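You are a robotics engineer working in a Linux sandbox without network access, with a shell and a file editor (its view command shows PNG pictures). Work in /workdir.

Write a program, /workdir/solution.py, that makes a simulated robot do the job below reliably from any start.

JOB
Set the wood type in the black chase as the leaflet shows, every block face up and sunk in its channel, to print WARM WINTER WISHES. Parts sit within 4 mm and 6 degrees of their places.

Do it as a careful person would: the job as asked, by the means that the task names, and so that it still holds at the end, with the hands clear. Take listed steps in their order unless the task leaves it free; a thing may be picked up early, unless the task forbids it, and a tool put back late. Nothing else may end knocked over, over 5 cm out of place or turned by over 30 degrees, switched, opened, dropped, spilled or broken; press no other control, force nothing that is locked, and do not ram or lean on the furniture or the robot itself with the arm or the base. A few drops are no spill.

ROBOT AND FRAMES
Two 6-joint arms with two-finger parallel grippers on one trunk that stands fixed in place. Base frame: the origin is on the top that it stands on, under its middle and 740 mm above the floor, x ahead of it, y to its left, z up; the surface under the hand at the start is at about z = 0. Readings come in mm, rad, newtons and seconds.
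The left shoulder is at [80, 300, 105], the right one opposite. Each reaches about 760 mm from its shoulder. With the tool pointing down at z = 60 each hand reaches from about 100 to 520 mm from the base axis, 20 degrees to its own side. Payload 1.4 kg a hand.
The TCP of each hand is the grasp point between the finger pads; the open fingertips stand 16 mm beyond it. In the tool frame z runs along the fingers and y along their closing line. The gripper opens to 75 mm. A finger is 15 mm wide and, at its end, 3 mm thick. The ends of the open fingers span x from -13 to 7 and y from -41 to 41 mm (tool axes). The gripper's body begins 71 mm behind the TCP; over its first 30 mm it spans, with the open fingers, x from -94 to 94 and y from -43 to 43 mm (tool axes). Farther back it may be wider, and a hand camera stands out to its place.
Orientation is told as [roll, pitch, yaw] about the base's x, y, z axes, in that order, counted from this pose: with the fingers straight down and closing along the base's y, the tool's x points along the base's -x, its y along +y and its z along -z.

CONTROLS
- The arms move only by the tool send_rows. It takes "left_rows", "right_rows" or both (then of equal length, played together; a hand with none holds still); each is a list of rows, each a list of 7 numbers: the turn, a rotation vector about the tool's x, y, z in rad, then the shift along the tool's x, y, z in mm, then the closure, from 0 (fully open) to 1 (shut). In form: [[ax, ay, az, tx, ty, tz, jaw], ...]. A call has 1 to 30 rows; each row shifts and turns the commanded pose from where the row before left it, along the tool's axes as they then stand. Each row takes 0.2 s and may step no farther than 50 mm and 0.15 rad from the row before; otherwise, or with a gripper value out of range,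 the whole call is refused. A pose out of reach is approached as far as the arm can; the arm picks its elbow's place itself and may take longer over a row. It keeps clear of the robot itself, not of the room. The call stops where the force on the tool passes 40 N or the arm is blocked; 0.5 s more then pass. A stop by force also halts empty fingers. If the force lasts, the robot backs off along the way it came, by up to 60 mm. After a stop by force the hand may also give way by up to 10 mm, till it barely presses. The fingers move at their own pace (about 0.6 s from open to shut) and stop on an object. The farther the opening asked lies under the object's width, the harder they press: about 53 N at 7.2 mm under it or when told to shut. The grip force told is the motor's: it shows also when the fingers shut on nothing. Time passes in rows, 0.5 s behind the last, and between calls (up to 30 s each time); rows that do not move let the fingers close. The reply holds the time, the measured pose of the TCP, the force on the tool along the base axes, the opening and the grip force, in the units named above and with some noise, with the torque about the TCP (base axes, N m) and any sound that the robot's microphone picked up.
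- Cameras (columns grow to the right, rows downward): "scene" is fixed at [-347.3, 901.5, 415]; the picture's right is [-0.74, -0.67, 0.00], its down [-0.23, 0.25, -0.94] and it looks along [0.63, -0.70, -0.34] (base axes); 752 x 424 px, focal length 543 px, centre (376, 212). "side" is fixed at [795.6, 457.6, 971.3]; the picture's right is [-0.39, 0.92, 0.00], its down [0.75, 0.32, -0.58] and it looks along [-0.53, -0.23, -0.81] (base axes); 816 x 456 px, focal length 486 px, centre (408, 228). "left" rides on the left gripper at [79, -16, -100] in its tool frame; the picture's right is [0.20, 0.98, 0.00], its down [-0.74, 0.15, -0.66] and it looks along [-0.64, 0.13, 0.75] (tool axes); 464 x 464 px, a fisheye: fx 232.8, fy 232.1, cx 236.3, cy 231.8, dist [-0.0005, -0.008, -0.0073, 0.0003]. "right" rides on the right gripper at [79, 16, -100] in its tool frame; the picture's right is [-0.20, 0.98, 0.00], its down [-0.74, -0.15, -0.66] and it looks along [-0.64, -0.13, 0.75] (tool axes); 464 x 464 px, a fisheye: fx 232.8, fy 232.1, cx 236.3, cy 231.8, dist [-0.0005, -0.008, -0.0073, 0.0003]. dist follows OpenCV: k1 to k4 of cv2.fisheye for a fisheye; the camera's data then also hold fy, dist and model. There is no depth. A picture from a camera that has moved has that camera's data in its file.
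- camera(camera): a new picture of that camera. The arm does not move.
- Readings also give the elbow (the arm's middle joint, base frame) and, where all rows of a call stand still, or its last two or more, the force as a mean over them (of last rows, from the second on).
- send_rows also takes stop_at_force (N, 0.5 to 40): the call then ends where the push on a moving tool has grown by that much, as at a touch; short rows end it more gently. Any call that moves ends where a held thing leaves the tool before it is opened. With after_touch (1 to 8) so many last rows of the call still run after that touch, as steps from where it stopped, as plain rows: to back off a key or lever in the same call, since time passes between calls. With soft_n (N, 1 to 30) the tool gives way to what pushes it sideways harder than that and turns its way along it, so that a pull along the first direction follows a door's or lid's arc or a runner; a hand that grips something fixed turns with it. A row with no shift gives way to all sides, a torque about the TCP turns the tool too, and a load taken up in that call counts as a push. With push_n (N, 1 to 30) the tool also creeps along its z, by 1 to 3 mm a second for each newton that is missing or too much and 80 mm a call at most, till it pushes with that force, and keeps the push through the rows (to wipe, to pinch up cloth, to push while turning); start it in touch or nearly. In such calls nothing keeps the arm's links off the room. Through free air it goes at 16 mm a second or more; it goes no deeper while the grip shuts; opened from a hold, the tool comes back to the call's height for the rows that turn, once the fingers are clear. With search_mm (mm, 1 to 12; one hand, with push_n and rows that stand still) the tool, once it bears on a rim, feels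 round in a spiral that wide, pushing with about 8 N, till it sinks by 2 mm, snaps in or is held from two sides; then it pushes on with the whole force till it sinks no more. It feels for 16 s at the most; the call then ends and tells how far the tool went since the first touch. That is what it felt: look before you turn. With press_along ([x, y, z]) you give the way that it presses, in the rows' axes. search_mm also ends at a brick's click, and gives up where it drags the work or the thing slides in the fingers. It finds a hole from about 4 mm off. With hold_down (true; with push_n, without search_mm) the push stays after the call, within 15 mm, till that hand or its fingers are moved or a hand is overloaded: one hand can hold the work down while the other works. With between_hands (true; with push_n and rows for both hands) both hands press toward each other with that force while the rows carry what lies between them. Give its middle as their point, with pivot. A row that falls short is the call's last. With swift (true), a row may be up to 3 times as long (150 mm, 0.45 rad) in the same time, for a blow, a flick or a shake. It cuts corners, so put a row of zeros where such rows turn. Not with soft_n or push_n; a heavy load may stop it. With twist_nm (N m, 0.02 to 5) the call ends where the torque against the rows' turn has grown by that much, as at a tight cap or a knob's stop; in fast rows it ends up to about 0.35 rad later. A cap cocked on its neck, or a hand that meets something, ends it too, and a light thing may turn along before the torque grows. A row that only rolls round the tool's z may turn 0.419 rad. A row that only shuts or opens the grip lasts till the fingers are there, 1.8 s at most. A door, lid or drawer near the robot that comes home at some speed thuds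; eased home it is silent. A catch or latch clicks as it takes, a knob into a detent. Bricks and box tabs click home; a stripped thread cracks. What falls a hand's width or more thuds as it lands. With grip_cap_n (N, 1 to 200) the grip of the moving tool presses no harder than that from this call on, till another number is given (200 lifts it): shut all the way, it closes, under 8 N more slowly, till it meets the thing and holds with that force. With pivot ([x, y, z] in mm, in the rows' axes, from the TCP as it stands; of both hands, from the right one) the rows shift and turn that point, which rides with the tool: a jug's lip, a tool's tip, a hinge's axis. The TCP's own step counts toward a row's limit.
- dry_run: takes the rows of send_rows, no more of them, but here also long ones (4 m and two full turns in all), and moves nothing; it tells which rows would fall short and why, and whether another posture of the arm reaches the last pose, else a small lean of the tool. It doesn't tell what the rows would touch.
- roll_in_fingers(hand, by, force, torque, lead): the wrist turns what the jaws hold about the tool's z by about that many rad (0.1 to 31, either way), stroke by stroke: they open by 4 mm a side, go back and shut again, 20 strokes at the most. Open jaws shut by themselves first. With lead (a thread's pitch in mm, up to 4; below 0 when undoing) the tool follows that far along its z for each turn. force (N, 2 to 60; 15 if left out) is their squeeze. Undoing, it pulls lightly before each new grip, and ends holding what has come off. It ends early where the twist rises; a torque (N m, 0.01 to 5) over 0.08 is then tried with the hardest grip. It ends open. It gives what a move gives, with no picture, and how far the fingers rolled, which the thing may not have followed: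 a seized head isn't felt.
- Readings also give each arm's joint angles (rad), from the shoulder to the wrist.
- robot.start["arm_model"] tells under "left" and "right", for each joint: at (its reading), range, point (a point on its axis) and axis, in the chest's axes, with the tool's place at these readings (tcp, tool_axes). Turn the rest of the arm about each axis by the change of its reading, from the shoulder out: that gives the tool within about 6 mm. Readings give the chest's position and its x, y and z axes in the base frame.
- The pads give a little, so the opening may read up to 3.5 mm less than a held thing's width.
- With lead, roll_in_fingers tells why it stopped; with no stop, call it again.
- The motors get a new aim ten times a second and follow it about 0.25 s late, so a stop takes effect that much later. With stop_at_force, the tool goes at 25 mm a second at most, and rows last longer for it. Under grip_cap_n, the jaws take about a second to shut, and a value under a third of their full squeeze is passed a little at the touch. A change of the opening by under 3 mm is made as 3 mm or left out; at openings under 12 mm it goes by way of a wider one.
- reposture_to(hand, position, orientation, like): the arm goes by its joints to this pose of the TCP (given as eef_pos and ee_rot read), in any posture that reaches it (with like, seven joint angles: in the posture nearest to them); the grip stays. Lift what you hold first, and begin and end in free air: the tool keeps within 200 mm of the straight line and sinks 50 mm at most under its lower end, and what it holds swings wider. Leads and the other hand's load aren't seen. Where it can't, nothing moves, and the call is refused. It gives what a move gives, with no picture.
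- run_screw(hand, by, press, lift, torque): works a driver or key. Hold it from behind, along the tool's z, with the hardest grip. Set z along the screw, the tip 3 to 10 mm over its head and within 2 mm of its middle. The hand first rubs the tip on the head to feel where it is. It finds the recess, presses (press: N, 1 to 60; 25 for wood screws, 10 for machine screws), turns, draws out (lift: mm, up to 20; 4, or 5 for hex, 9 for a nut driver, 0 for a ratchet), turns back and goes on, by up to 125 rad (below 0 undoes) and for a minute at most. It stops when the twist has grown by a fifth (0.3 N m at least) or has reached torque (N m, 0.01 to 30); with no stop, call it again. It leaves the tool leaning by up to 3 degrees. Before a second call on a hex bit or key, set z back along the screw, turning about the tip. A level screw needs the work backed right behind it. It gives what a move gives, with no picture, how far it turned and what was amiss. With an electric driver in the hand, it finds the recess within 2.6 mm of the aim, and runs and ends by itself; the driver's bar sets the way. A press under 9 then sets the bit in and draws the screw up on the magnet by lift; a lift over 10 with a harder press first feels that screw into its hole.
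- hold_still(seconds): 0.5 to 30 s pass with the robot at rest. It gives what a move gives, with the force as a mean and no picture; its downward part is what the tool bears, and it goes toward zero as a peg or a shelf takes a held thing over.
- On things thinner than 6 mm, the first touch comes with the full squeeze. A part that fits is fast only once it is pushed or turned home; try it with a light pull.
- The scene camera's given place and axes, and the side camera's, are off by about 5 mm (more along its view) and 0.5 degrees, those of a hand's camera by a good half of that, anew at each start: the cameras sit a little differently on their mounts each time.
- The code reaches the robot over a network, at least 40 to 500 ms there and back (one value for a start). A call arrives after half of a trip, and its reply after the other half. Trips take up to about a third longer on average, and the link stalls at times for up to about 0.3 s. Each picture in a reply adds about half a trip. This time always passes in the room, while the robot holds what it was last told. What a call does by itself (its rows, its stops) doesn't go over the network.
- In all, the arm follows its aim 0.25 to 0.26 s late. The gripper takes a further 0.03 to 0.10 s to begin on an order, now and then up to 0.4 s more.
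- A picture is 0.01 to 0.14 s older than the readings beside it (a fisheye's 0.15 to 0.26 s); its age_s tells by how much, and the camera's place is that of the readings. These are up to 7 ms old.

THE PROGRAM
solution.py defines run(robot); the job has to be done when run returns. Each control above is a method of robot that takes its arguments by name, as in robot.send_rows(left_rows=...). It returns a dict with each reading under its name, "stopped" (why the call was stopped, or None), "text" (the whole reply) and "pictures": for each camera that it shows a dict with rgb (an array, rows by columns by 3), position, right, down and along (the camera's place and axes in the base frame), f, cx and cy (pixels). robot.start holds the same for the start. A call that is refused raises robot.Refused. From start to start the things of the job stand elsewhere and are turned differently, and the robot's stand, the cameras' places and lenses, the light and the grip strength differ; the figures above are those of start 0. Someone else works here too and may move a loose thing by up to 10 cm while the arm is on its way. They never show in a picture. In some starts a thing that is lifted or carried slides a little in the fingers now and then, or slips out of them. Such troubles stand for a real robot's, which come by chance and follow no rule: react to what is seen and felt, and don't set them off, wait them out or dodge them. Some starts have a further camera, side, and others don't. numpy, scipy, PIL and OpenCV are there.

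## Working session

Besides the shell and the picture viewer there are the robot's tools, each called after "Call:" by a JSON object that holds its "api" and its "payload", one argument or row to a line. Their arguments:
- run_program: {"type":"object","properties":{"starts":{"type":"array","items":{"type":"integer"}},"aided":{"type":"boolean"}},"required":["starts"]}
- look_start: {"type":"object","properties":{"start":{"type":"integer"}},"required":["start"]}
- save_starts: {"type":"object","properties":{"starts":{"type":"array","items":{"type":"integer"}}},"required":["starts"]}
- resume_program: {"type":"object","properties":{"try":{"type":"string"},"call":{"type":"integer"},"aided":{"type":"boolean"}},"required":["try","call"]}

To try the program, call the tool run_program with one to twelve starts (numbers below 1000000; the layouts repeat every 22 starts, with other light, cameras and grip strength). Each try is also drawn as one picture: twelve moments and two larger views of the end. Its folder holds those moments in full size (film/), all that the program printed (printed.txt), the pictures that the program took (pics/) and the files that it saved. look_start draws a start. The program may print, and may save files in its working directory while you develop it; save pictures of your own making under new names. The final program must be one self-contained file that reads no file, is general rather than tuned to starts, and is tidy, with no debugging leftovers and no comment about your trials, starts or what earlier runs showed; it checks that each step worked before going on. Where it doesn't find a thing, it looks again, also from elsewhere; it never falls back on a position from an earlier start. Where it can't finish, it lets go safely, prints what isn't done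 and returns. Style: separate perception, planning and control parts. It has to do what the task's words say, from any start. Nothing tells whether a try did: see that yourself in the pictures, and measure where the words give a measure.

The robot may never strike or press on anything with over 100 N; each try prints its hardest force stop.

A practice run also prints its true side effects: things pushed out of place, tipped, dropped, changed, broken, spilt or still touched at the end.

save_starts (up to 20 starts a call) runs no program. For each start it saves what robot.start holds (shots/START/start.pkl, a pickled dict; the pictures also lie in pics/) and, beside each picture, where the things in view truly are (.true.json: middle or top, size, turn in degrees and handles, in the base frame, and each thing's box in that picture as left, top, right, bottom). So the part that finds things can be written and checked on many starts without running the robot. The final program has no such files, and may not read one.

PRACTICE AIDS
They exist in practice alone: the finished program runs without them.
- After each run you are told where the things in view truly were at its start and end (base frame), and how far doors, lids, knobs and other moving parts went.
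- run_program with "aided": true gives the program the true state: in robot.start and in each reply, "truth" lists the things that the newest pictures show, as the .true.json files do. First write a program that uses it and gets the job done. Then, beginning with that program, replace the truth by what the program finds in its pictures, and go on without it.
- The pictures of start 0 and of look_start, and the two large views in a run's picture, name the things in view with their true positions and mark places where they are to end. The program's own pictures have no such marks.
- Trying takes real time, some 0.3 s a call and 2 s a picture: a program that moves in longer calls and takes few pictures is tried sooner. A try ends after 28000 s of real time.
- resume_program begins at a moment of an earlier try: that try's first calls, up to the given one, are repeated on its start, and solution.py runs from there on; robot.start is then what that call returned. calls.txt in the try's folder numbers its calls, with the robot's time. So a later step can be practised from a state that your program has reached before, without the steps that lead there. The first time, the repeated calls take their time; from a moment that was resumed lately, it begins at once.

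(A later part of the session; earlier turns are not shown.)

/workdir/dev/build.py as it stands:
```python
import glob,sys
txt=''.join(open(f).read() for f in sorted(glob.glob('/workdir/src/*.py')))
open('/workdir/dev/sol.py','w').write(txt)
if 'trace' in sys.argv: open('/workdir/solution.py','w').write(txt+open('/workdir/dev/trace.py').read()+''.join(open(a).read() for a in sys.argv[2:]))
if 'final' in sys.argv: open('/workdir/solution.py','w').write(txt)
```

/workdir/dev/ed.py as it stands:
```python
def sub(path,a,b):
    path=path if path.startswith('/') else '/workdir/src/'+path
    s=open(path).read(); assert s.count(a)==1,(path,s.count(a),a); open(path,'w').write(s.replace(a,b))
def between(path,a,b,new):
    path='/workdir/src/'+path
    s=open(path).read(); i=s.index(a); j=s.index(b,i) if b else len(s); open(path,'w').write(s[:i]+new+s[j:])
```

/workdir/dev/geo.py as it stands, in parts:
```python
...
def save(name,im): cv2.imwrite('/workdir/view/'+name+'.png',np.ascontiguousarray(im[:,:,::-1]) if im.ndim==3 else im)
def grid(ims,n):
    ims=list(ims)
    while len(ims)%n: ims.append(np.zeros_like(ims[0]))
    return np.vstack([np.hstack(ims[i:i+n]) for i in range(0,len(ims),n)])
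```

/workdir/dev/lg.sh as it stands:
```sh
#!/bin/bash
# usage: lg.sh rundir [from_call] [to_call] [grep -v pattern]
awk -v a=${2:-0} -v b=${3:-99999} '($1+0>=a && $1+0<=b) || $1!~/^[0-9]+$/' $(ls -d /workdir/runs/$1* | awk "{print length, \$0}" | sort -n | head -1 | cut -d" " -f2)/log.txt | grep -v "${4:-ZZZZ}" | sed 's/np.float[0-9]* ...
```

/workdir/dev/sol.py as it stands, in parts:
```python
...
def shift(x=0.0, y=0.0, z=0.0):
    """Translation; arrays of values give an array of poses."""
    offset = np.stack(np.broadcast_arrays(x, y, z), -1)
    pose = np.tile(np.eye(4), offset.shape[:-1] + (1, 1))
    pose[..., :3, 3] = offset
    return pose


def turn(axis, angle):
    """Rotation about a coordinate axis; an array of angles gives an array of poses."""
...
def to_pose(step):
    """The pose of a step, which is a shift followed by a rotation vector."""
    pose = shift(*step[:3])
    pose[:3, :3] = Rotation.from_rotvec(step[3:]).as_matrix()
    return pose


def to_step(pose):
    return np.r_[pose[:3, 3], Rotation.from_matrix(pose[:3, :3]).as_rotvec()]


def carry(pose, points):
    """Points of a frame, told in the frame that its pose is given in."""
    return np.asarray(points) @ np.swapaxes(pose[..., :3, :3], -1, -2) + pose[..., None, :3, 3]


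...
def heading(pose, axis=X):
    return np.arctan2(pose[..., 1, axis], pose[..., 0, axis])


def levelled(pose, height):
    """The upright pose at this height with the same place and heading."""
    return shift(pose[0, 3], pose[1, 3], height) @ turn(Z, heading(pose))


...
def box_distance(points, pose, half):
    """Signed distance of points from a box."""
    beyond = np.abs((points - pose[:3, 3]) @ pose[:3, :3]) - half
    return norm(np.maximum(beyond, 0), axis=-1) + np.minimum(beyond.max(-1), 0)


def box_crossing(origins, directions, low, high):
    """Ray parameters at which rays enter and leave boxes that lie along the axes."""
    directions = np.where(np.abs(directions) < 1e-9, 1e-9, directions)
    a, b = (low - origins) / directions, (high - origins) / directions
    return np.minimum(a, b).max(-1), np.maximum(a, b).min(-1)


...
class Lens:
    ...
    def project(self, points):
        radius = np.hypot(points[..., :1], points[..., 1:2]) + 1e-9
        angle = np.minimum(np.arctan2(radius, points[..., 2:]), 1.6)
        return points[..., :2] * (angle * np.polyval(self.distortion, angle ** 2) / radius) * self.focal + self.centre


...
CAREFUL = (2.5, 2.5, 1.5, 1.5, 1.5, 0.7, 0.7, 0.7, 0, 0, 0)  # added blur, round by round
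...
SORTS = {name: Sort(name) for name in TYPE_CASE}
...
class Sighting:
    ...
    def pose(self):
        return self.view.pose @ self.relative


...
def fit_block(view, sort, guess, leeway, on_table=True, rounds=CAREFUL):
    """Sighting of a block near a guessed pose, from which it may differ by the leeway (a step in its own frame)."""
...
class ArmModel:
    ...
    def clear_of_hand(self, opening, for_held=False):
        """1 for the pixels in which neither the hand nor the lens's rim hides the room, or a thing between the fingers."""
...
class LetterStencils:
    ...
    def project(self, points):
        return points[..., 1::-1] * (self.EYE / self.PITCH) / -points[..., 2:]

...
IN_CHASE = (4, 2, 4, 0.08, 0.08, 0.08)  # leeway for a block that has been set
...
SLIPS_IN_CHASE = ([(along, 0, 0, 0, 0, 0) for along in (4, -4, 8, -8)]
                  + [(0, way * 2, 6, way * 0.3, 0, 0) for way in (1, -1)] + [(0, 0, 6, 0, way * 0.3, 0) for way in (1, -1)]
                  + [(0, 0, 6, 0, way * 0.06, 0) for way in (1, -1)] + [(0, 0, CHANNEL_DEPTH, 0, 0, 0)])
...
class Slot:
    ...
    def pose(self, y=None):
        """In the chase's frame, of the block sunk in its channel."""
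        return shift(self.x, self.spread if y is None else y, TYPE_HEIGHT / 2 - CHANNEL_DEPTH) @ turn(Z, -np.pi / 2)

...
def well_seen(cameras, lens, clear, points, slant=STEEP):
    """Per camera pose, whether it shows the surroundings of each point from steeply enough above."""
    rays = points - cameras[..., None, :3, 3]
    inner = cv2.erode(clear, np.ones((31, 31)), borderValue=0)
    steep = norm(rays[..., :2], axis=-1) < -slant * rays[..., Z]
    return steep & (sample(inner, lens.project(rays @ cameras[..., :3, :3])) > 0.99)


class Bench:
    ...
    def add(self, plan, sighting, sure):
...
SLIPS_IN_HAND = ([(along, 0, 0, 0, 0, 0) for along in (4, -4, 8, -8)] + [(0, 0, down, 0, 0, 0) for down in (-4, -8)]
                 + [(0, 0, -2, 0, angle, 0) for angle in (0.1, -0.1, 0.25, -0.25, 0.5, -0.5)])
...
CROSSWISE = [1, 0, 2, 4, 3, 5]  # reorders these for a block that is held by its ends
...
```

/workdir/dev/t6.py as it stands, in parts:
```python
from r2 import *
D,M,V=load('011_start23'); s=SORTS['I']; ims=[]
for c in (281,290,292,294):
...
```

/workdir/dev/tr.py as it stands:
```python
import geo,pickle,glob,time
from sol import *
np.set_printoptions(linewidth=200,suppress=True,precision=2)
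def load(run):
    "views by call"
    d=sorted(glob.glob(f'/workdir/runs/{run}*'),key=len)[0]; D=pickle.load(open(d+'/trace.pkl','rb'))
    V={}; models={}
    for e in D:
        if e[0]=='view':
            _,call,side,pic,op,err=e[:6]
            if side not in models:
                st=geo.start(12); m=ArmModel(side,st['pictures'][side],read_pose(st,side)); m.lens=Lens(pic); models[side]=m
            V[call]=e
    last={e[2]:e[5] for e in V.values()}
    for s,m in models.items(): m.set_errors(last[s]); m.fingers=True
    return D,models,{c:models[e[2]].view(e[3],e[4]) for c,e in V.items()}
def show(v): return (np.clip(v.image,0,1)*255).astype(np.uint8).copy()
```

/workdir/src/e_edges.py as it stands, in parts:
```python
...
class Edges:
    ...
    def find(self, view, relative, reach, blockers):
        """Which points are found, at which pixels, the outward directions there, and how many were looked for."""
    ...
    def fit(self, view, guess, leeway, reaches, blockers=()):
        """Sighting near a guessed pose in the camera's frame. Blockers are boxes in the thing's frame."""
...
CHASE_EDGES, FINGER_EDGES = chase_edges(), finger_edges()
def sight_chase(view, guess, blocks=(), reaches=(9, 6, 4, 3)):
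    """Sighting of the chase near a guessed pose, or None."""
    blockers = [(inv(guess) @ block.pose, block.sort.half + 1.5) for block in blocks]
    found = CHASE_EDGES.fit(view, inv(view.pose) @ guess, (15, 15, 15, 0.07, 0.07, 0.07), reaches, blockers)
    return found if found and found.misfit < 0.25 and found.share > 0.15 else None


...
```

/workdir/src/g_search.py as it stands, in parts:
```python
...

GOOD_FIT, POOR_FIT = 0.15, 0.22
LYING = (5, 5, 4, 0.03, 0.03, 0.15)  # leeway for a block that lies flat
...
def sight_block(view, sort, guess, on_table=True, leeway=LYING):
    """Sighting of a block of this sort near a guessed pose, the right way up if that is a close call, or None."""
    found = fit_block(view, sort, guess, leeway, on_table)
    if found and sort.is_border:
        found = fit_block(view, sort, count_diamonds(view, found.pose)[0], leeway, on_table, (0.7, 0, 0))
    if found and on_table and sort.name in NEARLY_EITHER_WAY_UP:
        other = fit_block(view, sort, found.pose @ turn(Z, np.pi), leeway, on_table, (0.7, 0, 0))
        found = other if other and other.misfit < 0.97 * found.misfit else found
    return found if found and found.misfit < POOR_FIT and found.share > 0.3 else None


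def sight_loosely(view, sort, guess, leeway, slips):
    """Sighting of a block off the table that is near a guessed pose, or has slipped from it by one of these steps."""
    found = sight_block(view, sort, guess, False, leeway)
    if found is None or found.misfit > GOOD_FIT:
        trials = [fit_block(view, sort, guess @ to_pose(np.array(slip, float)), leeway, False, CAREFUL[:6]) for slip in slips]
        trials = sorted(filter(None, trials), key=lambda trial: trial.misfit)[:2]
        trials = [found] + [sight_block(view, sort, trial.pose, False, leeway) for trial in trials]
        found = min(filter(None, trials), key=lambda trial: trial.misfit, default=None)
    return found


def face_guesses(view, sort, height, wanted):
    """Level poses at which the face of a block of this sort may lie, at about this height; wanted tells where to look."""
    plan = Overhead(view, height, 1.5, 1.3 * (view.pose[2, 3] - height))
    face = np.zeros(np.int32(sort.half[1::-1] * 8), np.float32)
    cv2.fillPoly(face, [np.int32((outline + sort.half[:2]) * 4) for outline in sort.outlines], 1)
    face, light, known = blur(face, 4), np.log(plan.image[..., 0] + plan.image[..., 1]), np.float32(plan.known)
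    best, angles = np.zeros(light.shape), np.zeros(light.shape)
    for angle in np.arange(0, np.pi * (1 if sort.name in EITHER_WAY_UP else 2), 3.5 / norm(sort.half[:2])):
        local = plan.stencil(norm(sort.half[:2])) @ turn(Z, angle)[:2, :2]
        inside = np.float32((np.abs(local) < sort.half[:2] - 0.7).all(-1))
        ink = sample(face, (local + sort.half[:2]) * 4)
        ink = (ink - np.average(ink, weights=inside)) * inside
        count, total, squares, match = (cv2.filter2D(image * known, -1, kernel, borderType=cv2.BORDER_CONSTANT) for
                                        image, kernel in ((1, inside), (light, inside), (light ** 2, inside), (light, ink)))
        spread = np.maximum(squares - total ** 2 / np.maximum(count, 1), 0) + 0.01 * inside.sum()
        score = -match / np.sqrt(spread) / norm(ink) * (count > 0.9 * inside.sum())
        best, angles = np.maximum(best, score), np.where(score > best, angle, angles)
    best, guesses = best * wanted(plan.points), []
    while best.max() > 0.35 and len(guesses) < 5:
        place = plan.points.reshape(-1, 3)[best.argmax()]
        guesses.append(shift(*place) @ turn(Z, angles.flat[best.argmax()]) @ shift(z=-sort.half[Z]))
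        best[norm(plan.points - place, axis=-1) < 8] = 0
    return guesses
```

View /workdir/view/a.png

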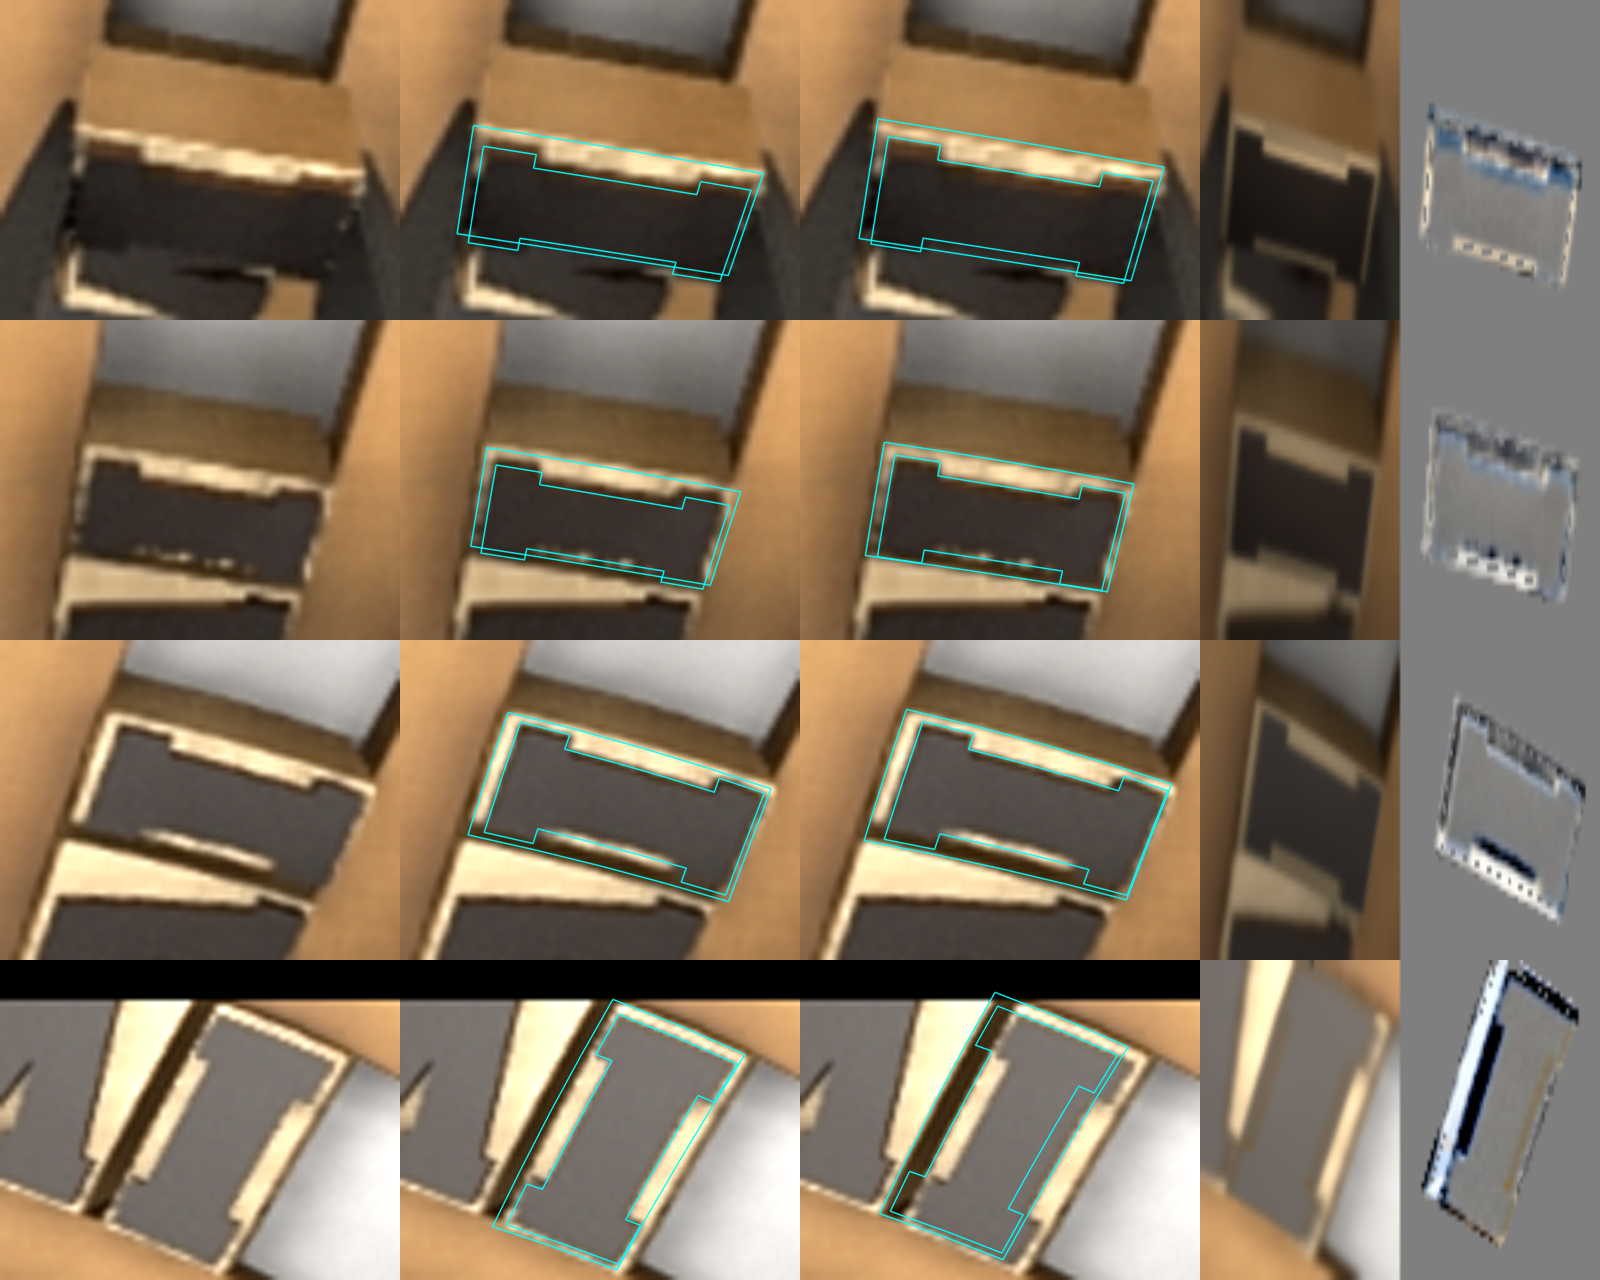

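```bash
cd /workdir/dev; python3 - <<'E'
from ed import *
between('g_search.py','def sight_loosely','def face_guesses','''def sight_loosely(view, sort, guess, leeway, slips):
    """Sighting of a block off the table, or None.

    It is taken to lean as guessed, unless another lean, or a slip by one of these steps, fits clearly better.
    """
    steady = sight_block(view, sort, guess, False, np.multiply(leeway, (1, 1, 1, 0.04, 0.04, 1)))
    poses = [guess]
    if steady is None or steady.misfit > GOOD_FIT:
        trials = [fit_block(view, sort, guess @ to_pose(np.array(slip, float)), leeway, False, CAREFUL[:6]) for slip in slips]
        poses += [trial.pose for trial in sorted(filter(None, trials), key=lambda trial: trial.misfit)[:2]]
    found = [steady] + [sight_block(view, sort, pose, False, leeway) for pose in poses]
    return min(filter(None, found), key=lambda trial: trial.misfit * (0.85 if trial is steady else 1), default=None)


''')
sub('g_search.py','return found if found and found.misfit < POOR_FIT and found.share > 0.3 else None','return found if found and found.misfit < (POOR_FIT if on_table else SHADED_FIT) and found.share > 0.3 else None')
sub('g_search.py','GOOD_FIT, POOR_FIT = 0.15, 0.22','FINE_FIT, GOOD_FIT, POOR_FIT, SHADED_FIT = 0.1, 0.15, 0.22, 0.28')
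E
python3 build.py; cat > t7.py <<'E'
from tr import *
import sys
for st in sys.argv[1:]:
    D,M,V=load('011_start'+st); seen=set(); out={'H':[],'C':[]}
    for e in D:
        if e[0]=='block' and len(e[5])==2 and e[5][0] is False and (e[1],e[2]) not in seen and e[1] in V:
            seen.add((e[1],e[2])); v=V[e[1]]; s=SORTS[e[2]]; lw=np.array(e[5][1]); held=lw.min()<0.03
            op=[x for x in D if x[0]=='view' and x[1]==e[1]][0][4]
            g=v.pose@e[6]
            if held:
                ax=np.s_[:] if lw[1]<1 else CROSSWISE
                f=sight_loosely(replace(v,clear=M[v.side].clear_of_hand(op,True)),s,g,lw,np.array(SLIPS_IN_HAND)[:,ax])
            else:
                g=levelled(g,g[2,3]); f=sight_loosely(v,s,g,IN_CHASE,SLIPS_IN_CHASE)
            d=to_step(inv(g)@f.pose)*[1,1,1,57.3,57.3,57.3] if f else None
            out['H' if held else 'C'].append((e[1],e[2],f and round(f.misfit,2),d))
    for k,L in out.items():
        A=np.array([d for *_,d in L if d is not None]); print(st,k,len(L),'rms',np.sqrt((A**2).mean(0)),'misfit',np.percentile([m for _,_,m,_ in L if m],[50,90,100]))
        for c,n,m,d in L:
            if d is None or (np.abs(d)>(4,2.5,3,5,5,4)).any() or m>0.2: print('    ',c,n,m,d if d is None else d.round(1))
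E
(python3 t7.py 22 23 25 > o1.txt & python3 t7.py 26 30 > o2.txt; wait); cat o1.txt o2.txt
```

```text
22 H 9 rms [0.76 0.5  0.89 0.37 0.52 0.6 ] misfit [0.14 0.15 0.16]
22 C 7 rms [1.46 0.24 0.52 0.18 0.15 0.84] misfit [0.12 0.13 0.14]
23 H 24 rms [0.93 0.47 1.   0.05 1.05 0.5 ] misfit [0.12 0.21 0.24]
     96 * 0.24 [ 3.  -1.2 -3.3  0.   1.2 -0.5]
     103 * 0.21 [ 0.3  0.   0.2 -0.  -0.1  1. ]
     234 * 0.21 [-0.8 -0.5 -0.7  0.   0.3  0.1]
23 C 21 rms [1.64 0.87 1.61 0.92 2.75 0.89] misfit [0.11 0.15 0.22]
     118 * 0.14 [ 4.2  0.   0.1 -0.  -0.2  2.4]
     241 * 0.09 [ 0.9 -0.5 -3.1  0.  -0.1 -0.2]
     292 I 0.22 [ -1.8   0.3  -0.2   0.9 -12.4   0.8]
     294 I 0.11 [-3.1  1.2 -5.2  4.1 -1.5  0.5]
     298 I 0.11 [-1.2 -3.3  0.4 -0.3 -1.4  0.9]
     434 W 0.11 [ 1.   1.1  3.3 -0.1  0.1  0.4]
25 H 11 rms [0.8  0.31 0.59 1.14 0.2  0.32] misfit [0.13 0.15 0.15]
25 C 7 rms [1.12 0.22 0.93 0.25 0.18 1.1 ] misfit [0.11 0.13 0.14]
26 H 35 rms [1.06 0.54 1.08 0.17 1.87 0.7 ] misfit [0.15 0.19 0.28]
     256 * 0.14 [ -1.8  -0.9  -0.5  -0.7 -10.2   0.9]
     399 E 0.23 [ 1.6  0.3  2.7  0.   0.4 -0.1]
     403 E 0.2 [ 2.3  0.2  3.3 -0.   0.2  0.3]
     508 I 0.28 [-0.4  0.1  2.  -0.  -0.1 -3.4]
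26 C 54 rms [1.79 2.02 2.41 0.76 0.24 1.06] misfit [0.11 0.15 0.16]
     663 = 0.1 [-2.   3.6 -0.9 -0.3 -0.2  0.2]
     663 * 0.11 [-4.  -4.2 -1.4  0.  -0.1  2.3]
     663 W 0.11 [ 0.3  3.1  0.1 -0.1 -0.3 -0.2]
     663 A 0.13 [-0.6  3.2  2.  -0.1 -0.2  0.2]
     663 R 0.11 [-0.4  3.5 -0.8 -0.  -0.1  0.6]
     663 I 0.1 [ 4.1  3.  -0.1 -0.   0.  -0.2]
     665 M 0.11 [-0.5  3.3  0.3 -0.1  0.  -1.2]
     665 N 0.09 [-2.   3.5  1.7  0.1 -0.1 -0.2]
     665 E 0.1 [-0.5  3.3  1.3 -0.  -0.  -1. ]
     665 S 0.13 [-0.4  3.7  3.  -0.  -0.   2.1]
     667 W 0.1 [ 0.4 -3.7  3.1 -0.  -0.1  0.6]
     667 N 0.08 [ 1.2 -2.6  3.   5.1  0.6 -0.1]
     667 E 0.12 [ 1.3 -1.6  4.3  0.   0.   0.8]
     671 = 0.09 [ 1.2 -3.7  0.4 -0.2  0.1 -0.1]
     673 S 0.11 [ 4.7 -6.2 -7.8  2.1 -1.4 -1.4]
     675 S 0.13 [-6.5  0.3 10.2  0.1 -0.1 -2. ]
     677 S 0.13 [ 2.2  0.9 -5.4  0.1 -0.   2.4]
30 H 16 rms [1.05 1.56 1.26 4.76 0.82 0.43] misfit [0.13 0.17 0.17]
     150 R 0.17 [ 2.   0.3  3.5 -0.   0.9 -0.2]
     171 M 0.17 [ 0.4  6.1 -0.9 19.  -0.4  0.9]
30 C 11 rms [1.52 0.5  1.2  0.14 0.13 0.34] misfit [0.1  0.11 0.13]
```

```bash
cd /workdir/dev; sed -n 1,80p ../src/e_edges.py; W=140 ./lg.sh 011_start30 163 172 "study\|open"; W=140 ./lg.sh 011_start26 660 700 "study\|open\|sight\|form"
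```

```text
# ---- The chase and the fingers: slide their known edges onto the picture's ----

DARKER, LESS_WARM, LESS_RED = (-1 / 3, -1 / 3, -1 / 3), (-1, 0, 1), (-1, 1, 0)
BRIGHTER, UNSEEN = (1 / 3, 1 / 3, 1 / 3), (0, 0, 0)


class Edges:
    """Points on straight edges, with the change of colour that is met on stepping outward over each."""

    def __init__(self, segments, spacing):
        """A segment: start, end, outward direction, change where the wall under it shows, change where it does not."""
        rows = []
        for start, end, *rest in segments:
            start, end = np.array(start, float), np.array(end, float)
            count = max(2, round(norm(end - start) / spacing))
            rows += [(start + (end - start) * (i + 0.5) / count, (end - start) / norm(end - start), *rest)
                     for i in range(count)]
        self.points, self.along, self.outward, self.onto_wall, self.onto_ground = (
            np.array(column, float) for column in zip(*rows))

    def find(self, view, relative, reach, blockers):
        """Which points are found, at which pixels, the outward directions there, and how many were looked for."""
        eye = inv(relative)[:3, 3]
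        pixels, ahead, outside = (view.lens.project(carry(relative, self.points + step))
                                  for step in (0, self.along, self.outward))
        along = (ahead - pixels) / norm(ahead - pixels, axis=1, keepdims=True)
        across = along[:, ::-1] * (-1, 1)
        across *= np.sign(((outside - pixels) * across).sum(1, keepdims=True))
        wall_shows = ((eye - self.points) * self.outward).sum(1, keepdims=True) > 0.15 * abs(eye[Z])
        change = np.where(wall_shows, self.onto_wall, self.onto_ground)
        steps = np.arange(-reach - 1, reach + 1.1, 0.5)
        strip = (pixels[:, None, None] + across[:, None, None] * steps[:, None, None]
                 + along[:, None, None] * np.array([-1, 0, 1])[:, None])
        sought = change.any(1) & (sample(view.clear, strip).min((1, 2)) > 0.99)
        for pose, half in blockers:
            ends = carry(inv(pose), np.vstack([self.points, eye]))
            enter, leave = box_crossing(ends[:-1], ends[-1] - ends[:-1], -half, half)
            sought &= (enter > leave) | (leave < 0)
        profile = np.einsum("psc,pc->ps", sample(view.image, strip, cv2.INTER_CUBIC).mean(2), change)
        slope = cv2.GaussianBlur(profile[:, 2:] - profile[:, :-2], (5, 1), 1)
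        peak = slope.argmax(1)
        inner = np.clip(peak, 1, slope.shape[1] - 2)
        before, top, after = (slope[np.arange(len(peak)), inner + k] for k in (-1, 0, 1))
        offset = steps[inner + 1] + 0.25 * (before - after) / np.minimum(before - 2 * top + after, -1e-9)
        found = sought & (peak == inner) & (top > 0.015)
        return found, (pixels + across * offset[:, None])[found], across[found], sought.sum()

    def fit(self, view, guess, leeway, reaches, blockers=()):
        """Sighting near a guessed pose in the camera's frame. Blockers are boxes in the thing's frame."""
        relative, prior = guess, np.diag(1 / np.square(leeway))
        for reach in reaches:
            found, pixels, across, sought = self.find(view, relative, reach, blockers)
            if found.sum() < 20:
                return None
            for _ in range(4):
                error = ((view.lens.project(carry(relative, self.points[found])) - pixels) * across).sum(1)
                jacobian = np.einsum("pk,pkj->pj", across, pixel_flow(view.lens, relative, self.points[found]))
                weighted = jacobian.T / ((reach / 6) ** 2 + error ** 2)
                information = weighted @ jacobian
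                pull = weighted @ error + prior @ to_step(inv(guess) @ relative)
                relative = relative @ to_pose(-np.linalg.solve(information + prior, pull))
        return Sighting(view, relative, inv(information + prior / 100), 1 - (np.abs(error) < 0.8).sum() / sought,
                        share=sought / len(self.points))


def chase_edges():
    segments = []
    (length, breadth), end = CHASE_OUTSIDE, CHASE_INSIDE[Y]
    near, far, half = RED_MARK
    for sign in (1, -1):
        for low, high in RAILS:
            segments += [((x, 10 - end, 0), (x, end - 10, 0), (out, 0, 0), DARKER, LESS_WARM)
                         for x, out in ((sign * low, -sign), (sign * high, sign))]
            segments += [((x, y, 0), (x + sign * 7, y, 0), (0, np.sign(y), 0), LESS_WARM, LESS_WARM)
                         for x in (sign * (low + 3), sign * (high - 10)) for y in (end, -end)]
        segments += [((near + 2, sign * half, 0), (far - 2, sign * half, 0), (0, sign, 0), LESS_RED, LESS_RED),
                     ((10 - length, sign * breadth, 0), (length - 10, sign * breadth, 0), (0, sign, 0), UNSEEN, BRIGHTER)]
    segments += [((x, 5 - half, 0), (x, half - 5, 0), (out, 0, 0), LESS_RED, LESS_RED) for x, out in ((near, -1), (far, 1))]
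    return Edges(segments, 6)
 163 441.0 mv l 16 [541. 99. 61.] err [ 3.3 -2.4 3.5] [ -3 8 -28 3 6 -7] F [-2.0, 0.9, 0.1] w 74.9 
 165 444.6 mv l 5 [539. 101. 34.] err [1.5 0. 4.7] [ 2 -6 -7 3 -1 1] F [5.1, -2.3, 1.4] w 58.8 
 166 445.9 mv l 1 [537. 99. 31.] err [-0. -2.1 3.8] [-3 -4 -8 4 0 -7] F [-3.1, 2.6, 1.4] w 58.8 T
 167 447.2 mv l 1 [539. 102. 30.] err [ 1.1 -0.2 3.6] [ 1 -4 -7 3 0 -2] F [-7.6, 3.2, -0.5] w 58.8 T
 169 451.4 mv l 6 [538. 101. 69.] err [-0.1 -0.9 1. ] [ -2 -9 15 -10 0 -1] F [1.2, -0.6, 0.5] w 40.2 
 170 455.6 mv l 14 [311. 5. 66.] err [-0.8 -0.7 -2. ] [-3 8 -4 3 2 -3] F [3.4, -2.7, -0.2] w 40.2 
 171 455.6 sight M ((0.218), (0.97), '(0.4 0.0 0.1 | -0.1 0.2 -0.5)')
 171 455.6 sight M ((0.167), (0.94), '(0.1 5.9 0.5 | -6.6 -0.5 0.8)')
 171 455.6 sight M None
 171 455.6 held M True (0.4 6.1 -0.9 | 19.0 -0.5 0.8) nominal (0.4 5.9 -0.6 | 19.0 -0.5 0.8)
 172 459.7 mv l 5 [312. 6. 31.] err [-0.1 -0.5 -0.5] [ 0 3 -1 0 -3 1] F [0.0, -0.7, 2.8] w 40.2 
 660 1303.4 mv l 4 [274. 34. 55.] err [ 0.1 -2.6 -1.5] [-2 8 -6 -4 -3 -2] F [0.0, 0.1, -2.6] w 45.8 T
 661 1304.6 PROOFING
 662 1308.2 mv l 8 [429. -41. 93.] err [ 1.8 -2.9 0.3] [ -2 0 1 -15 1 2] F [-5.4, 4.6, -2.2] w 74.8 
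 663 1308.2 chase None
 663 1308.2 search_chase None
 664 1312.3 mv l 8 [416. -3. 98.] err [-1.2 0.7 -2.3] [-3 -3 14 -9 6 0] F [-0.9, 1.3, -1.3] w 74.8 
 665 1312.3 chase None
 665 1312.3 search_chase None
 666 1317.5 mv l 10 [336. -47. 106.] err [-1.5 -1.8 -3. ] [-5 8 -1 -2 0 -7] F [2.8, -3.4, 1.0] w 74.8 
 667 1317.5 chase ((0.16), (0.3), '(2.3 -1.1 -1.6 | -0.7 0.7 -0.6)')
 668 1323.6 mv l 8 [164. -54. 96.] err [-0.6 -1. -3.1] [-1 8 2 -6 -3 0] F [0.5, -2.6, 0.5] w 74.8 
 669 1323.6 chase ((0.0), (0.16), '(-1.6 -1.2 -1.0 | -0.6 -0.1 0.7)')
 670 1328.3 mv l 10 [383. 32. 98.] err [ 0.8 0.2 -2.1] [ 0 5 2 -5 4 -2] F [-4.0, 2.6, -2.3] w 74.8 
 671 1328.3 chase ((0.13), (0.29), '(1.8 3.8 -0.8 | -0.1 -0.3 0.3)')
 672 1332.3 mv l 8 [251. -74. 101.] err [ 0.1 -2.3 1.6] [-2 3 -9 1 0 1] F [0.8, -2.1, 0.9] w 74.8 
 673 1332.3 chase ((0.09), (0.2), '(1.2 0.4 8.3 | 1.5 -0.9 0.2)')
 674 1336.5 mv l 10 [325. -64. 90.] err [-0.3 -1.9 -2.4] [-3 9 -5 -1 -1 0] F [-4.4, 4.4, -2.4] w 74.8 
 675 1336.5 chase ((0.22), (0.21), '(-0.5 -1.5 -2.1 | -0.5 -3.1 2.6)')
 676 1340.8 mv l 15 [355. -37. 90.] err [-3. 1.4 -3. ] [-2 0 10 2 -2 -2] F [2.2, -3.0, 0.5] w 74.8 
 677 1340.8 chase ((0.06), (0.3), '(-1.2 1.3 0.3 | -0.2 -0.3 -2.8)')
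 677 1340.8 PROOF True
 678 1346.0 mv l 15 [198. 355. 86.] err [-1. -0.6 -0.9] [-5 -3 6 -2 4 -9] F [3.5, 0.0, 0.9] w 74.8 
 678 1346.0 END cpu 169 pics 135
```

```bash
cd /workdir/dev; sed -n 80,112p ../src/e_edges.py; cat > t8.py <<'E'
from tr import *
import sys
class B_:
    def __init__(s,n,p): s.sort=SORTS[n]; s.pose=p; s.box=(p,s.sort.half)
for st in sys.argv[1:]:
    D,M,V=load('011_start'+st); R=[]
    for e in D:
        if e[0]=='chase' and e[1] in V:
            v=V[e[1]]; g=v.pose@e[3]; bl=[B_(n,v.pose@p) for n,p in e[4]]
            inside=[b for b in bl if (np.abs((inv(g)@b.pose)[:3,3])<(120,100,8)).all()]
            if len(inside)<11: continue
            f=sight_chase(v,g,bl)
            # reference from the blocks
            ref=[]
            if f:
              for b in inside:
                top=carry(b.pose,[(0,0,11.5)])
                if well_seen(v.pose,v.lens,v.clear,top,1.0)[0] and not b.sort.is_border and len(ref)<4:
                    loc=inv(g)@b.pose; x=min((55.5,0,-55.5),key=lambda x:abs(x-loc[0,3])); loc=shift(x,loc[1,3],-0.5)@turn(Z,np.sign(heading(loc))*np.pi/2)
                    s=fit_block(v,b.sort,f.pose@loc,(4,2,4,.003,.003,.05),False)
                    if s and s.misfit<0.16: ref.append(to_step(inv(loc)@inv(f.pose)@s.pose)[[1,2]])
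            R.append((e[1],len(inside),f and (round(f.misfit,2),round(f.share,2)),None if not f else to_step(inv(g)@f.pose)*[1,1,1,57,57,57],np.median(ref,0) if ref else None))
    print(st,len(R),'none',[r[0] for r in R if r[2] is None],'rms',np.sqrt(np.mean([r[3]**2 for r in R if r[2]],0)),'vs blocks',np.sqrt(np.mean([r[4]**2 for r in R if r[4] is not None],0)))
    for r in R:
        if r[2] and (r[2][0]>0.08 or (r[4] is not None and (np.abs(r[4])>(1.5,3)).any()) or (np.abs(r[3])>(4,4,4,1.5,1.5,1.5)).any()): print('   ',r[0],r[1],float(r[2][0]),float(r[2][1]),r[3].round(1),r[4])
E
(python3 t8.py 23 > o1.txt & python3 t8.py 26 > o2.txt; wait); cat o1.txt o2.txt
```

```text
    return Edges(segments, 6)


def finger_points(points, opening):
    """A finger's points in the tool's frame, for either finger."""
    return [np.add(points, (0, opening / 2, 0)) * (1, sign, 1) for sign in (1, -1)]


def finger_edges():
    segments = []
    for line, outward in ((FINGER_BACK, 1), (FINGER_HEEL, -1)):
        for points, sign in zip(finger_points(line, FULL_OPENING), (1, -1)):
            segments += [(a, b, (0, sign * outward, 0), BRIGHTER, BRIGHTER) for a, b in zip(points, points[1:])]
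    return Edges(segments, 2.5)


CHASE_EDGES, FINGER_EDGES = chase_edges(), finger_edges()


def sight_chase(view, guess, blocks=(), reaches=(9, 6, 4, 3)):
    """Sighting of the chase near a guessed pose, or None."""
    blockers = [(inv(guess) @ block.pose, block.sort.half + 1.5) for block in blocks]
    found = CHASE_EDGES.fit(view, inv(view.pose) @ guess, (15, 15, 15, 0.07, 0.07, 0.07), reaches, blockers)
    return found if found and found.misfit < 0.25 and found.share > 0.15 else None


def sight_fingers(views, mount):
    """Sighting of the open fingers, which alone stay put through the pictures of a hand."""
    image = np.float32(np.percentile([view.image for view in views], 70, axis=0))
    still = View(views[0].side, views[0].lens, image, np.ones_like(views[0].clear), None, mount)
    found = FINGER_EDGES.fit(still, inv(mount), (3, 3, 4, 0.005, 0.005, 0.005), (9, 6, 4, 3, 2))
    return found if found and found.misfit < 0.3 else None

23 11 none [426, 434] rms [0.55 1.24 1.44 0.4  0.29 0.24] vs blocks [0.39 1.42]
    372 12 0.14 0.31 [ 0.2 -0.7  1.4 -0.3  0.2 -0.2] [-0.14 -0.09]
    381 13 0.15 0.3 [ 0.6  1.3  1.6 -0.3  0.2  0.2] [-0.26 -0.76]
26 31 none [449, 457, 620, 642, 649, 663, 665] rms [1.13 1.8  2.46 0.68 0.79 0.8 ] vs blocks [0.85 2.02]
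    418 12 0.13 0.31 [ 0.1  0.6  0.4 -0.2  0.5 -0. ] [0.35 0.08]
    427 13 0.14 0.3 [-0.1 -0.   1.8 -0.5  0.1 -0. ] [-0.2 -0.4]
    610 18 0.12 0.22 [-1.   0.2  5.1  0.1 -1.5 -0. ] [ 0.47 -5.33]
    618 19 0.0 0.18 [ 1.1  0.9  1.4  2.1 -0.1  0.1] [-0.14 -1.75]
    667 20 0.16 0.3 [ 2.3 -1.1 -1.6 -0.7  0.7 -0.6] [-0.79  1.94]
    671 20 0.13 0.29 [ 1.8  3.8 -0.8 -0.1 -0.3  0.3] [0.23 1.09]
    673 20 0.09 0.2 [ 1.2  0.4  8.3  1.5 -0.9  0.2] [-2.94 -6.38]
    675 20 0.22 0.21 [-0.5 -1.5 -2.1 -0.5 -3.1  2.5] [-1.58  1.22]
    677 20 0.06 0.3 [-1.2  1.3  0.3 -0.2 -0.3 -2.7] [-0.24  0.08]
```

```bash
cd /workdir/dev; python3 - <<'E'
from ed import *
sub('e_edges.py','''        change = np.where(wall_shows, self.onto_wall, self.onto_ground)
''','''        for pose, half in blockers:
            wall_shows |= box_distance(self.points + 4 * self.outward, pose, half)[:, None] < 0
        change = np.where(wall_shows, self.onto_wall, self.onto_ground)
''')
sub('e_edges.py','''            ends = carry(inv(pose), np.vstack([self.points, eye]))
            enter, leave = box_crossing(ends[:-1], ends[-1] - ends[:-1], -half, half)
''','''            ends = carry(inv(pose), np.vstack([self.points - self.outward, eye]))
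            enter, leave = box_crossing(ends[:-1], ends[-1] - ends[:-1], -half, half)
''')
E
python3 build.py; (python3 t8.py 23 > o1.txt & python3 t8.py 26 > o2.txt; wait); cat o1.txt o2.txt
cat > t9.py <<'E'
from tr import *
import sys
class B_:
    def __init__(s,n,p): s.sort=SORTS[n]; s.pose=p; s.box=(p,s.sort.half)
D,M,V=load('011_start'+sys.argv[1]); ims=[]
for e in D:
    if e[0]=='chase' and e[1] in map(int,sys.argv[2:]):
        v=V[e[1]]; g=v.pose@e[3]; bl=[B_(n,v.pose@p) for n,p in e[4]]
        blk=[(inv(g)@b.pose,b.sort.half+1.5) for b in bl]
        f=CHASE_EDGES.fit(v,e[3],(15,15,15,.07,.07,.07),(9,6,4,3),blk); print(e[1],f and (f.misfit,f.share,to_step(inv(e[3])@f.relative)))
        rel=f.relative if f else e[3]
        found,px,ac,n=CHASE_EDGES.find(v,rel,3,blk)
        im=cv2.resize(show(v),None,fx=1.8,fy=1.8,interpolation=cv2.INTER_CUBIC)
        P=v.lens.project(carry(rel,CHASE_EDGES.points))
        for p in P: cv2.circle(im,tuple(np.int32((p+.5)*1.8)),1,(0,0,255),-1)
        for p,q in zip(px,P[found]): cv2.circle(im,tuple(np.int32((p+.5)*1.8)),2,(0,255,0) if norm(p-q)<0.8 else (255,0,0),-1)
        ims.append(im[:640])
geo.save('a',geo.grid(ims,2))
E
python3 t9.py 26 449 620 663 675
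```

```text
23 11 none [] rms [0.6  1.21 0.9  0.16 0.38 0.24] vs blocks [0.57 0.97]
    372 12 0.1 0.42 [ 0.2 -0.8  1.  -0.2  0.3 -0.2] [-0.13  0.33]
    381 13 0.18 0.41 [0.5 1.3 0.8 0.2 0.4 0.2] [-0.45  0.09]
    396 13 0.1 0.42 [ 0.4  1.4  0.1 -0.1  0.3  0.1] [ 0.06 -1.65]
    405 14 0.14 0.43 [-0.9  0.3  0.2 -0.1  0.2 -0.1] [ 0.32 -0.4 ]
    426 14 0.13 0.25 [-0.3 -0.3  0.9  0.1  0.6  0.4] [-1.53  1.18]
26 31 none [457, 642, 671] rms [1.08 3.82 4.23 0.91 0.57 0.75] vs blocks [0.85 1.82]
    418 12 0.13 0.38 [ 0.1  0.6  0.2 -0.3  0.6 -0. ] [0.35 0.21]
    427 13 0.12 0.36 [-0.3 -0.   0.8  0.2  0.5 -0.1] [-0.21  0.09]
    610 18 0.13 0.31 [-1.  -0.1  0.6  0.1  0.4 -0.1] [-0.33  1.06]
    618 19 0.14 0.31 [1.1 0.7 1.1 0.4 0.3 0.1] [-0.12 -0.09]
    620 19 0.01 0.27 [ 0.3 -4.1  0.8  0.  -0.2 -0.2] [-0.21  0.33]
    652 20 0.09 0.37 [-0.9 -2.8  0.2  0.1 -0.1 -0.3] [ 0.2  -0.88]
    663 20 0.05 0.22 [ 0.5  8.6  6.4  0.3 -0.2  0.3] [-0.23 -7.5 ]
    665 20 0.11 0.23 [ 1.3 14.  10.3  0.1 -0.9  0.2] None
    667 20 0.14 0.31 [ 2.4 -0.7 -2.3 -1.4  0.9 -0.7] [-1.03  2.38]
    669 20 0.22 0.16 [-1.5  5.9 18.   4.4 -1.9  2.4] [-3.47 -4.63]
    673 20 0.2 0.24 [-0.2 -3.1  1.8  0.8  0.6 -0.9] [-0.87  0.14]
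    677 20 0.0 0.41 [-1.   1.3  0.3 -0.2 -0.4 -2.7] [-0.26 -0.18]
449 (np.float64(0.0), np.float64(0.1830601092896175), array([-1.82, -2.19,  0.36, -0.  ,  0.01, -0.01]))
620 (np.float64(0.010309278350515427), np.float64(0.2650273224043716), array([ 0.28, -4.09,  0.8 ,  0.  , -0.  , -0.  ]))
663 (np.float64(0.04878048780487809), np.float64(0.22404371584699453), array([ 0.48,  8.57,  6.43,  0.  , -0.  ,  0.  ]))
675 (np.float64(0.02970297029702973), np.float64(0.27595628415300544), array([-1.4 , -0.52,  0.2 ,  0.  , -0.  , -0.  ]))
```

```bash
cd /workdir; ls; ls src dev; wc -l src/*.py; cat src/a_head.py src/b_facts.py
```

```text
dev
pics
runs
shots
solution.py
src
start0
view
dev:
blockfit.py
build.py
chase_xy.pkl
chasefit.py
dry_sets.pkl
ed.py
explib.py
f1.py
f2.py
finger.pkl
fit12.pkl
g1.py
g2.py
g3.py
geo.py
glyph0.pkl
glyphs0.py
h1.py
h2.py
h3.py
h4.py
h5.py
h6.py
h7.py
i1.py
j1.py
k1.py
k2.py
k3.py
kin.py
last_solution.py
lg.sh
m1.py
n1.py
n2.py
n3.py
n4.py
o1.txt
o2.txt
obs12.pkl
obs12b.pkl
p1.py
plot.py
q1.py
q2.py
q3.py
q4.py
q5.py
r1.py
r2.py
r3.py
r4.py
r5.py
r6.py
s1.py
s2.py
s3.py
s4.py
s5.py
s6.py
s7.py
s8.py
s9.py
sight009.pkl
sol.py
t1.py
t2.py
t3.py
t4.py
t5.py
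t6.py
t7.py
t8.py
t9.py
tr.py
trace.py
views12.pkl
wglyph.py
x1.py
x2.py

src:
a_head.py
b_facts.py
b_glyphs.py
b_glyphs_tail.py
c_geometry.py
d_fit.py
e_edges.py
f_calib.py
g_search.py
h_bench.py
i_plan.py
j_control.py
k_job.py
    15 src/a_head.py
    23 src/b_facts.py
    36 src/b_glyphs.py
    31 src/b_glyphs_tail.py
   130 src/c_geometry.py
   204 src/d_fit.py
   114 src/e_edges.py
   100 src/f_calib.py
   268 src/g_search.py
   228 src/h_bench.py
   382 src/i_plan.py
   149 src/j_control.py
   428 src/k_job.py
  2108 total
"""Set WARM WINTER WISHES in wood type, with two soft-jointed arms and their hand cameras.

The parts, in order: the job's facts, geometry, perception, planning, control, the job itself.
Lengths are in mm, angles in rad; poses are 4 x 4 matrices in the base frame unless told otherwise.
"""
from collections import Counter
from dataclasses import dataclass, field, replace
from itertools import product

import cv2
import numpy as np
from numpy.linalg import inv, norm
from scipy.spatial import cKDTree
from scipy.spatial.transform import Rotation

# ======================================================================================
# The job's facts
# ======================================================================================

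TYPE_HEIGHT, RELIEF = 23.0, 2.5  # of a block, and of the face that stands on its body
LINE_DEPTH, BORDER_DEPTH, CHANNEL_PLAY = 34.0, 17.0, 1.5
DIAMOND_PITCH = 17.0

# The chase's frame: origin in the middle of its top, the red mark toward -x.
CHASE_TOP, CHANNEL_DEPTH = 15.7, 12.0
CHASE_OUTSIDE, CHASE_INSIDE = (126.75, 111.6), (111.75, 96.6)  # half sizes
RAILS = ((17.75, 37.75), (73.25, 93.25))  # x from and to, on either side of the middle
RED_MARK = (-124.4, -114.0, 35.5)  # x from and to, half its length

# The leaflet's steps. Each fills channels: x, half length, and the type from -y to +y, so that it reads in mirror.
STEPS = (((102.5, 96.6, "="), (-102.5, 96.6, "=")),
         ((55.5, 96.6, "*WARM*"),),
         ((0.0, 91.1, "WINTER"),),
         ((-55.5, 84.8, "WISHES"),))

TABLE_GREY, SHADED_WOOD, PALE_WOOD = (0.45, 0.46, 0.47), (0.36, 0.28, 0.17), (0.86, 0.77, 0.62)
BLACK, RED, GREEN = (0.29, 0.27, 0.26), (0.7, 0.3, 0.3), (0.28, 0.45, 0.33)
```

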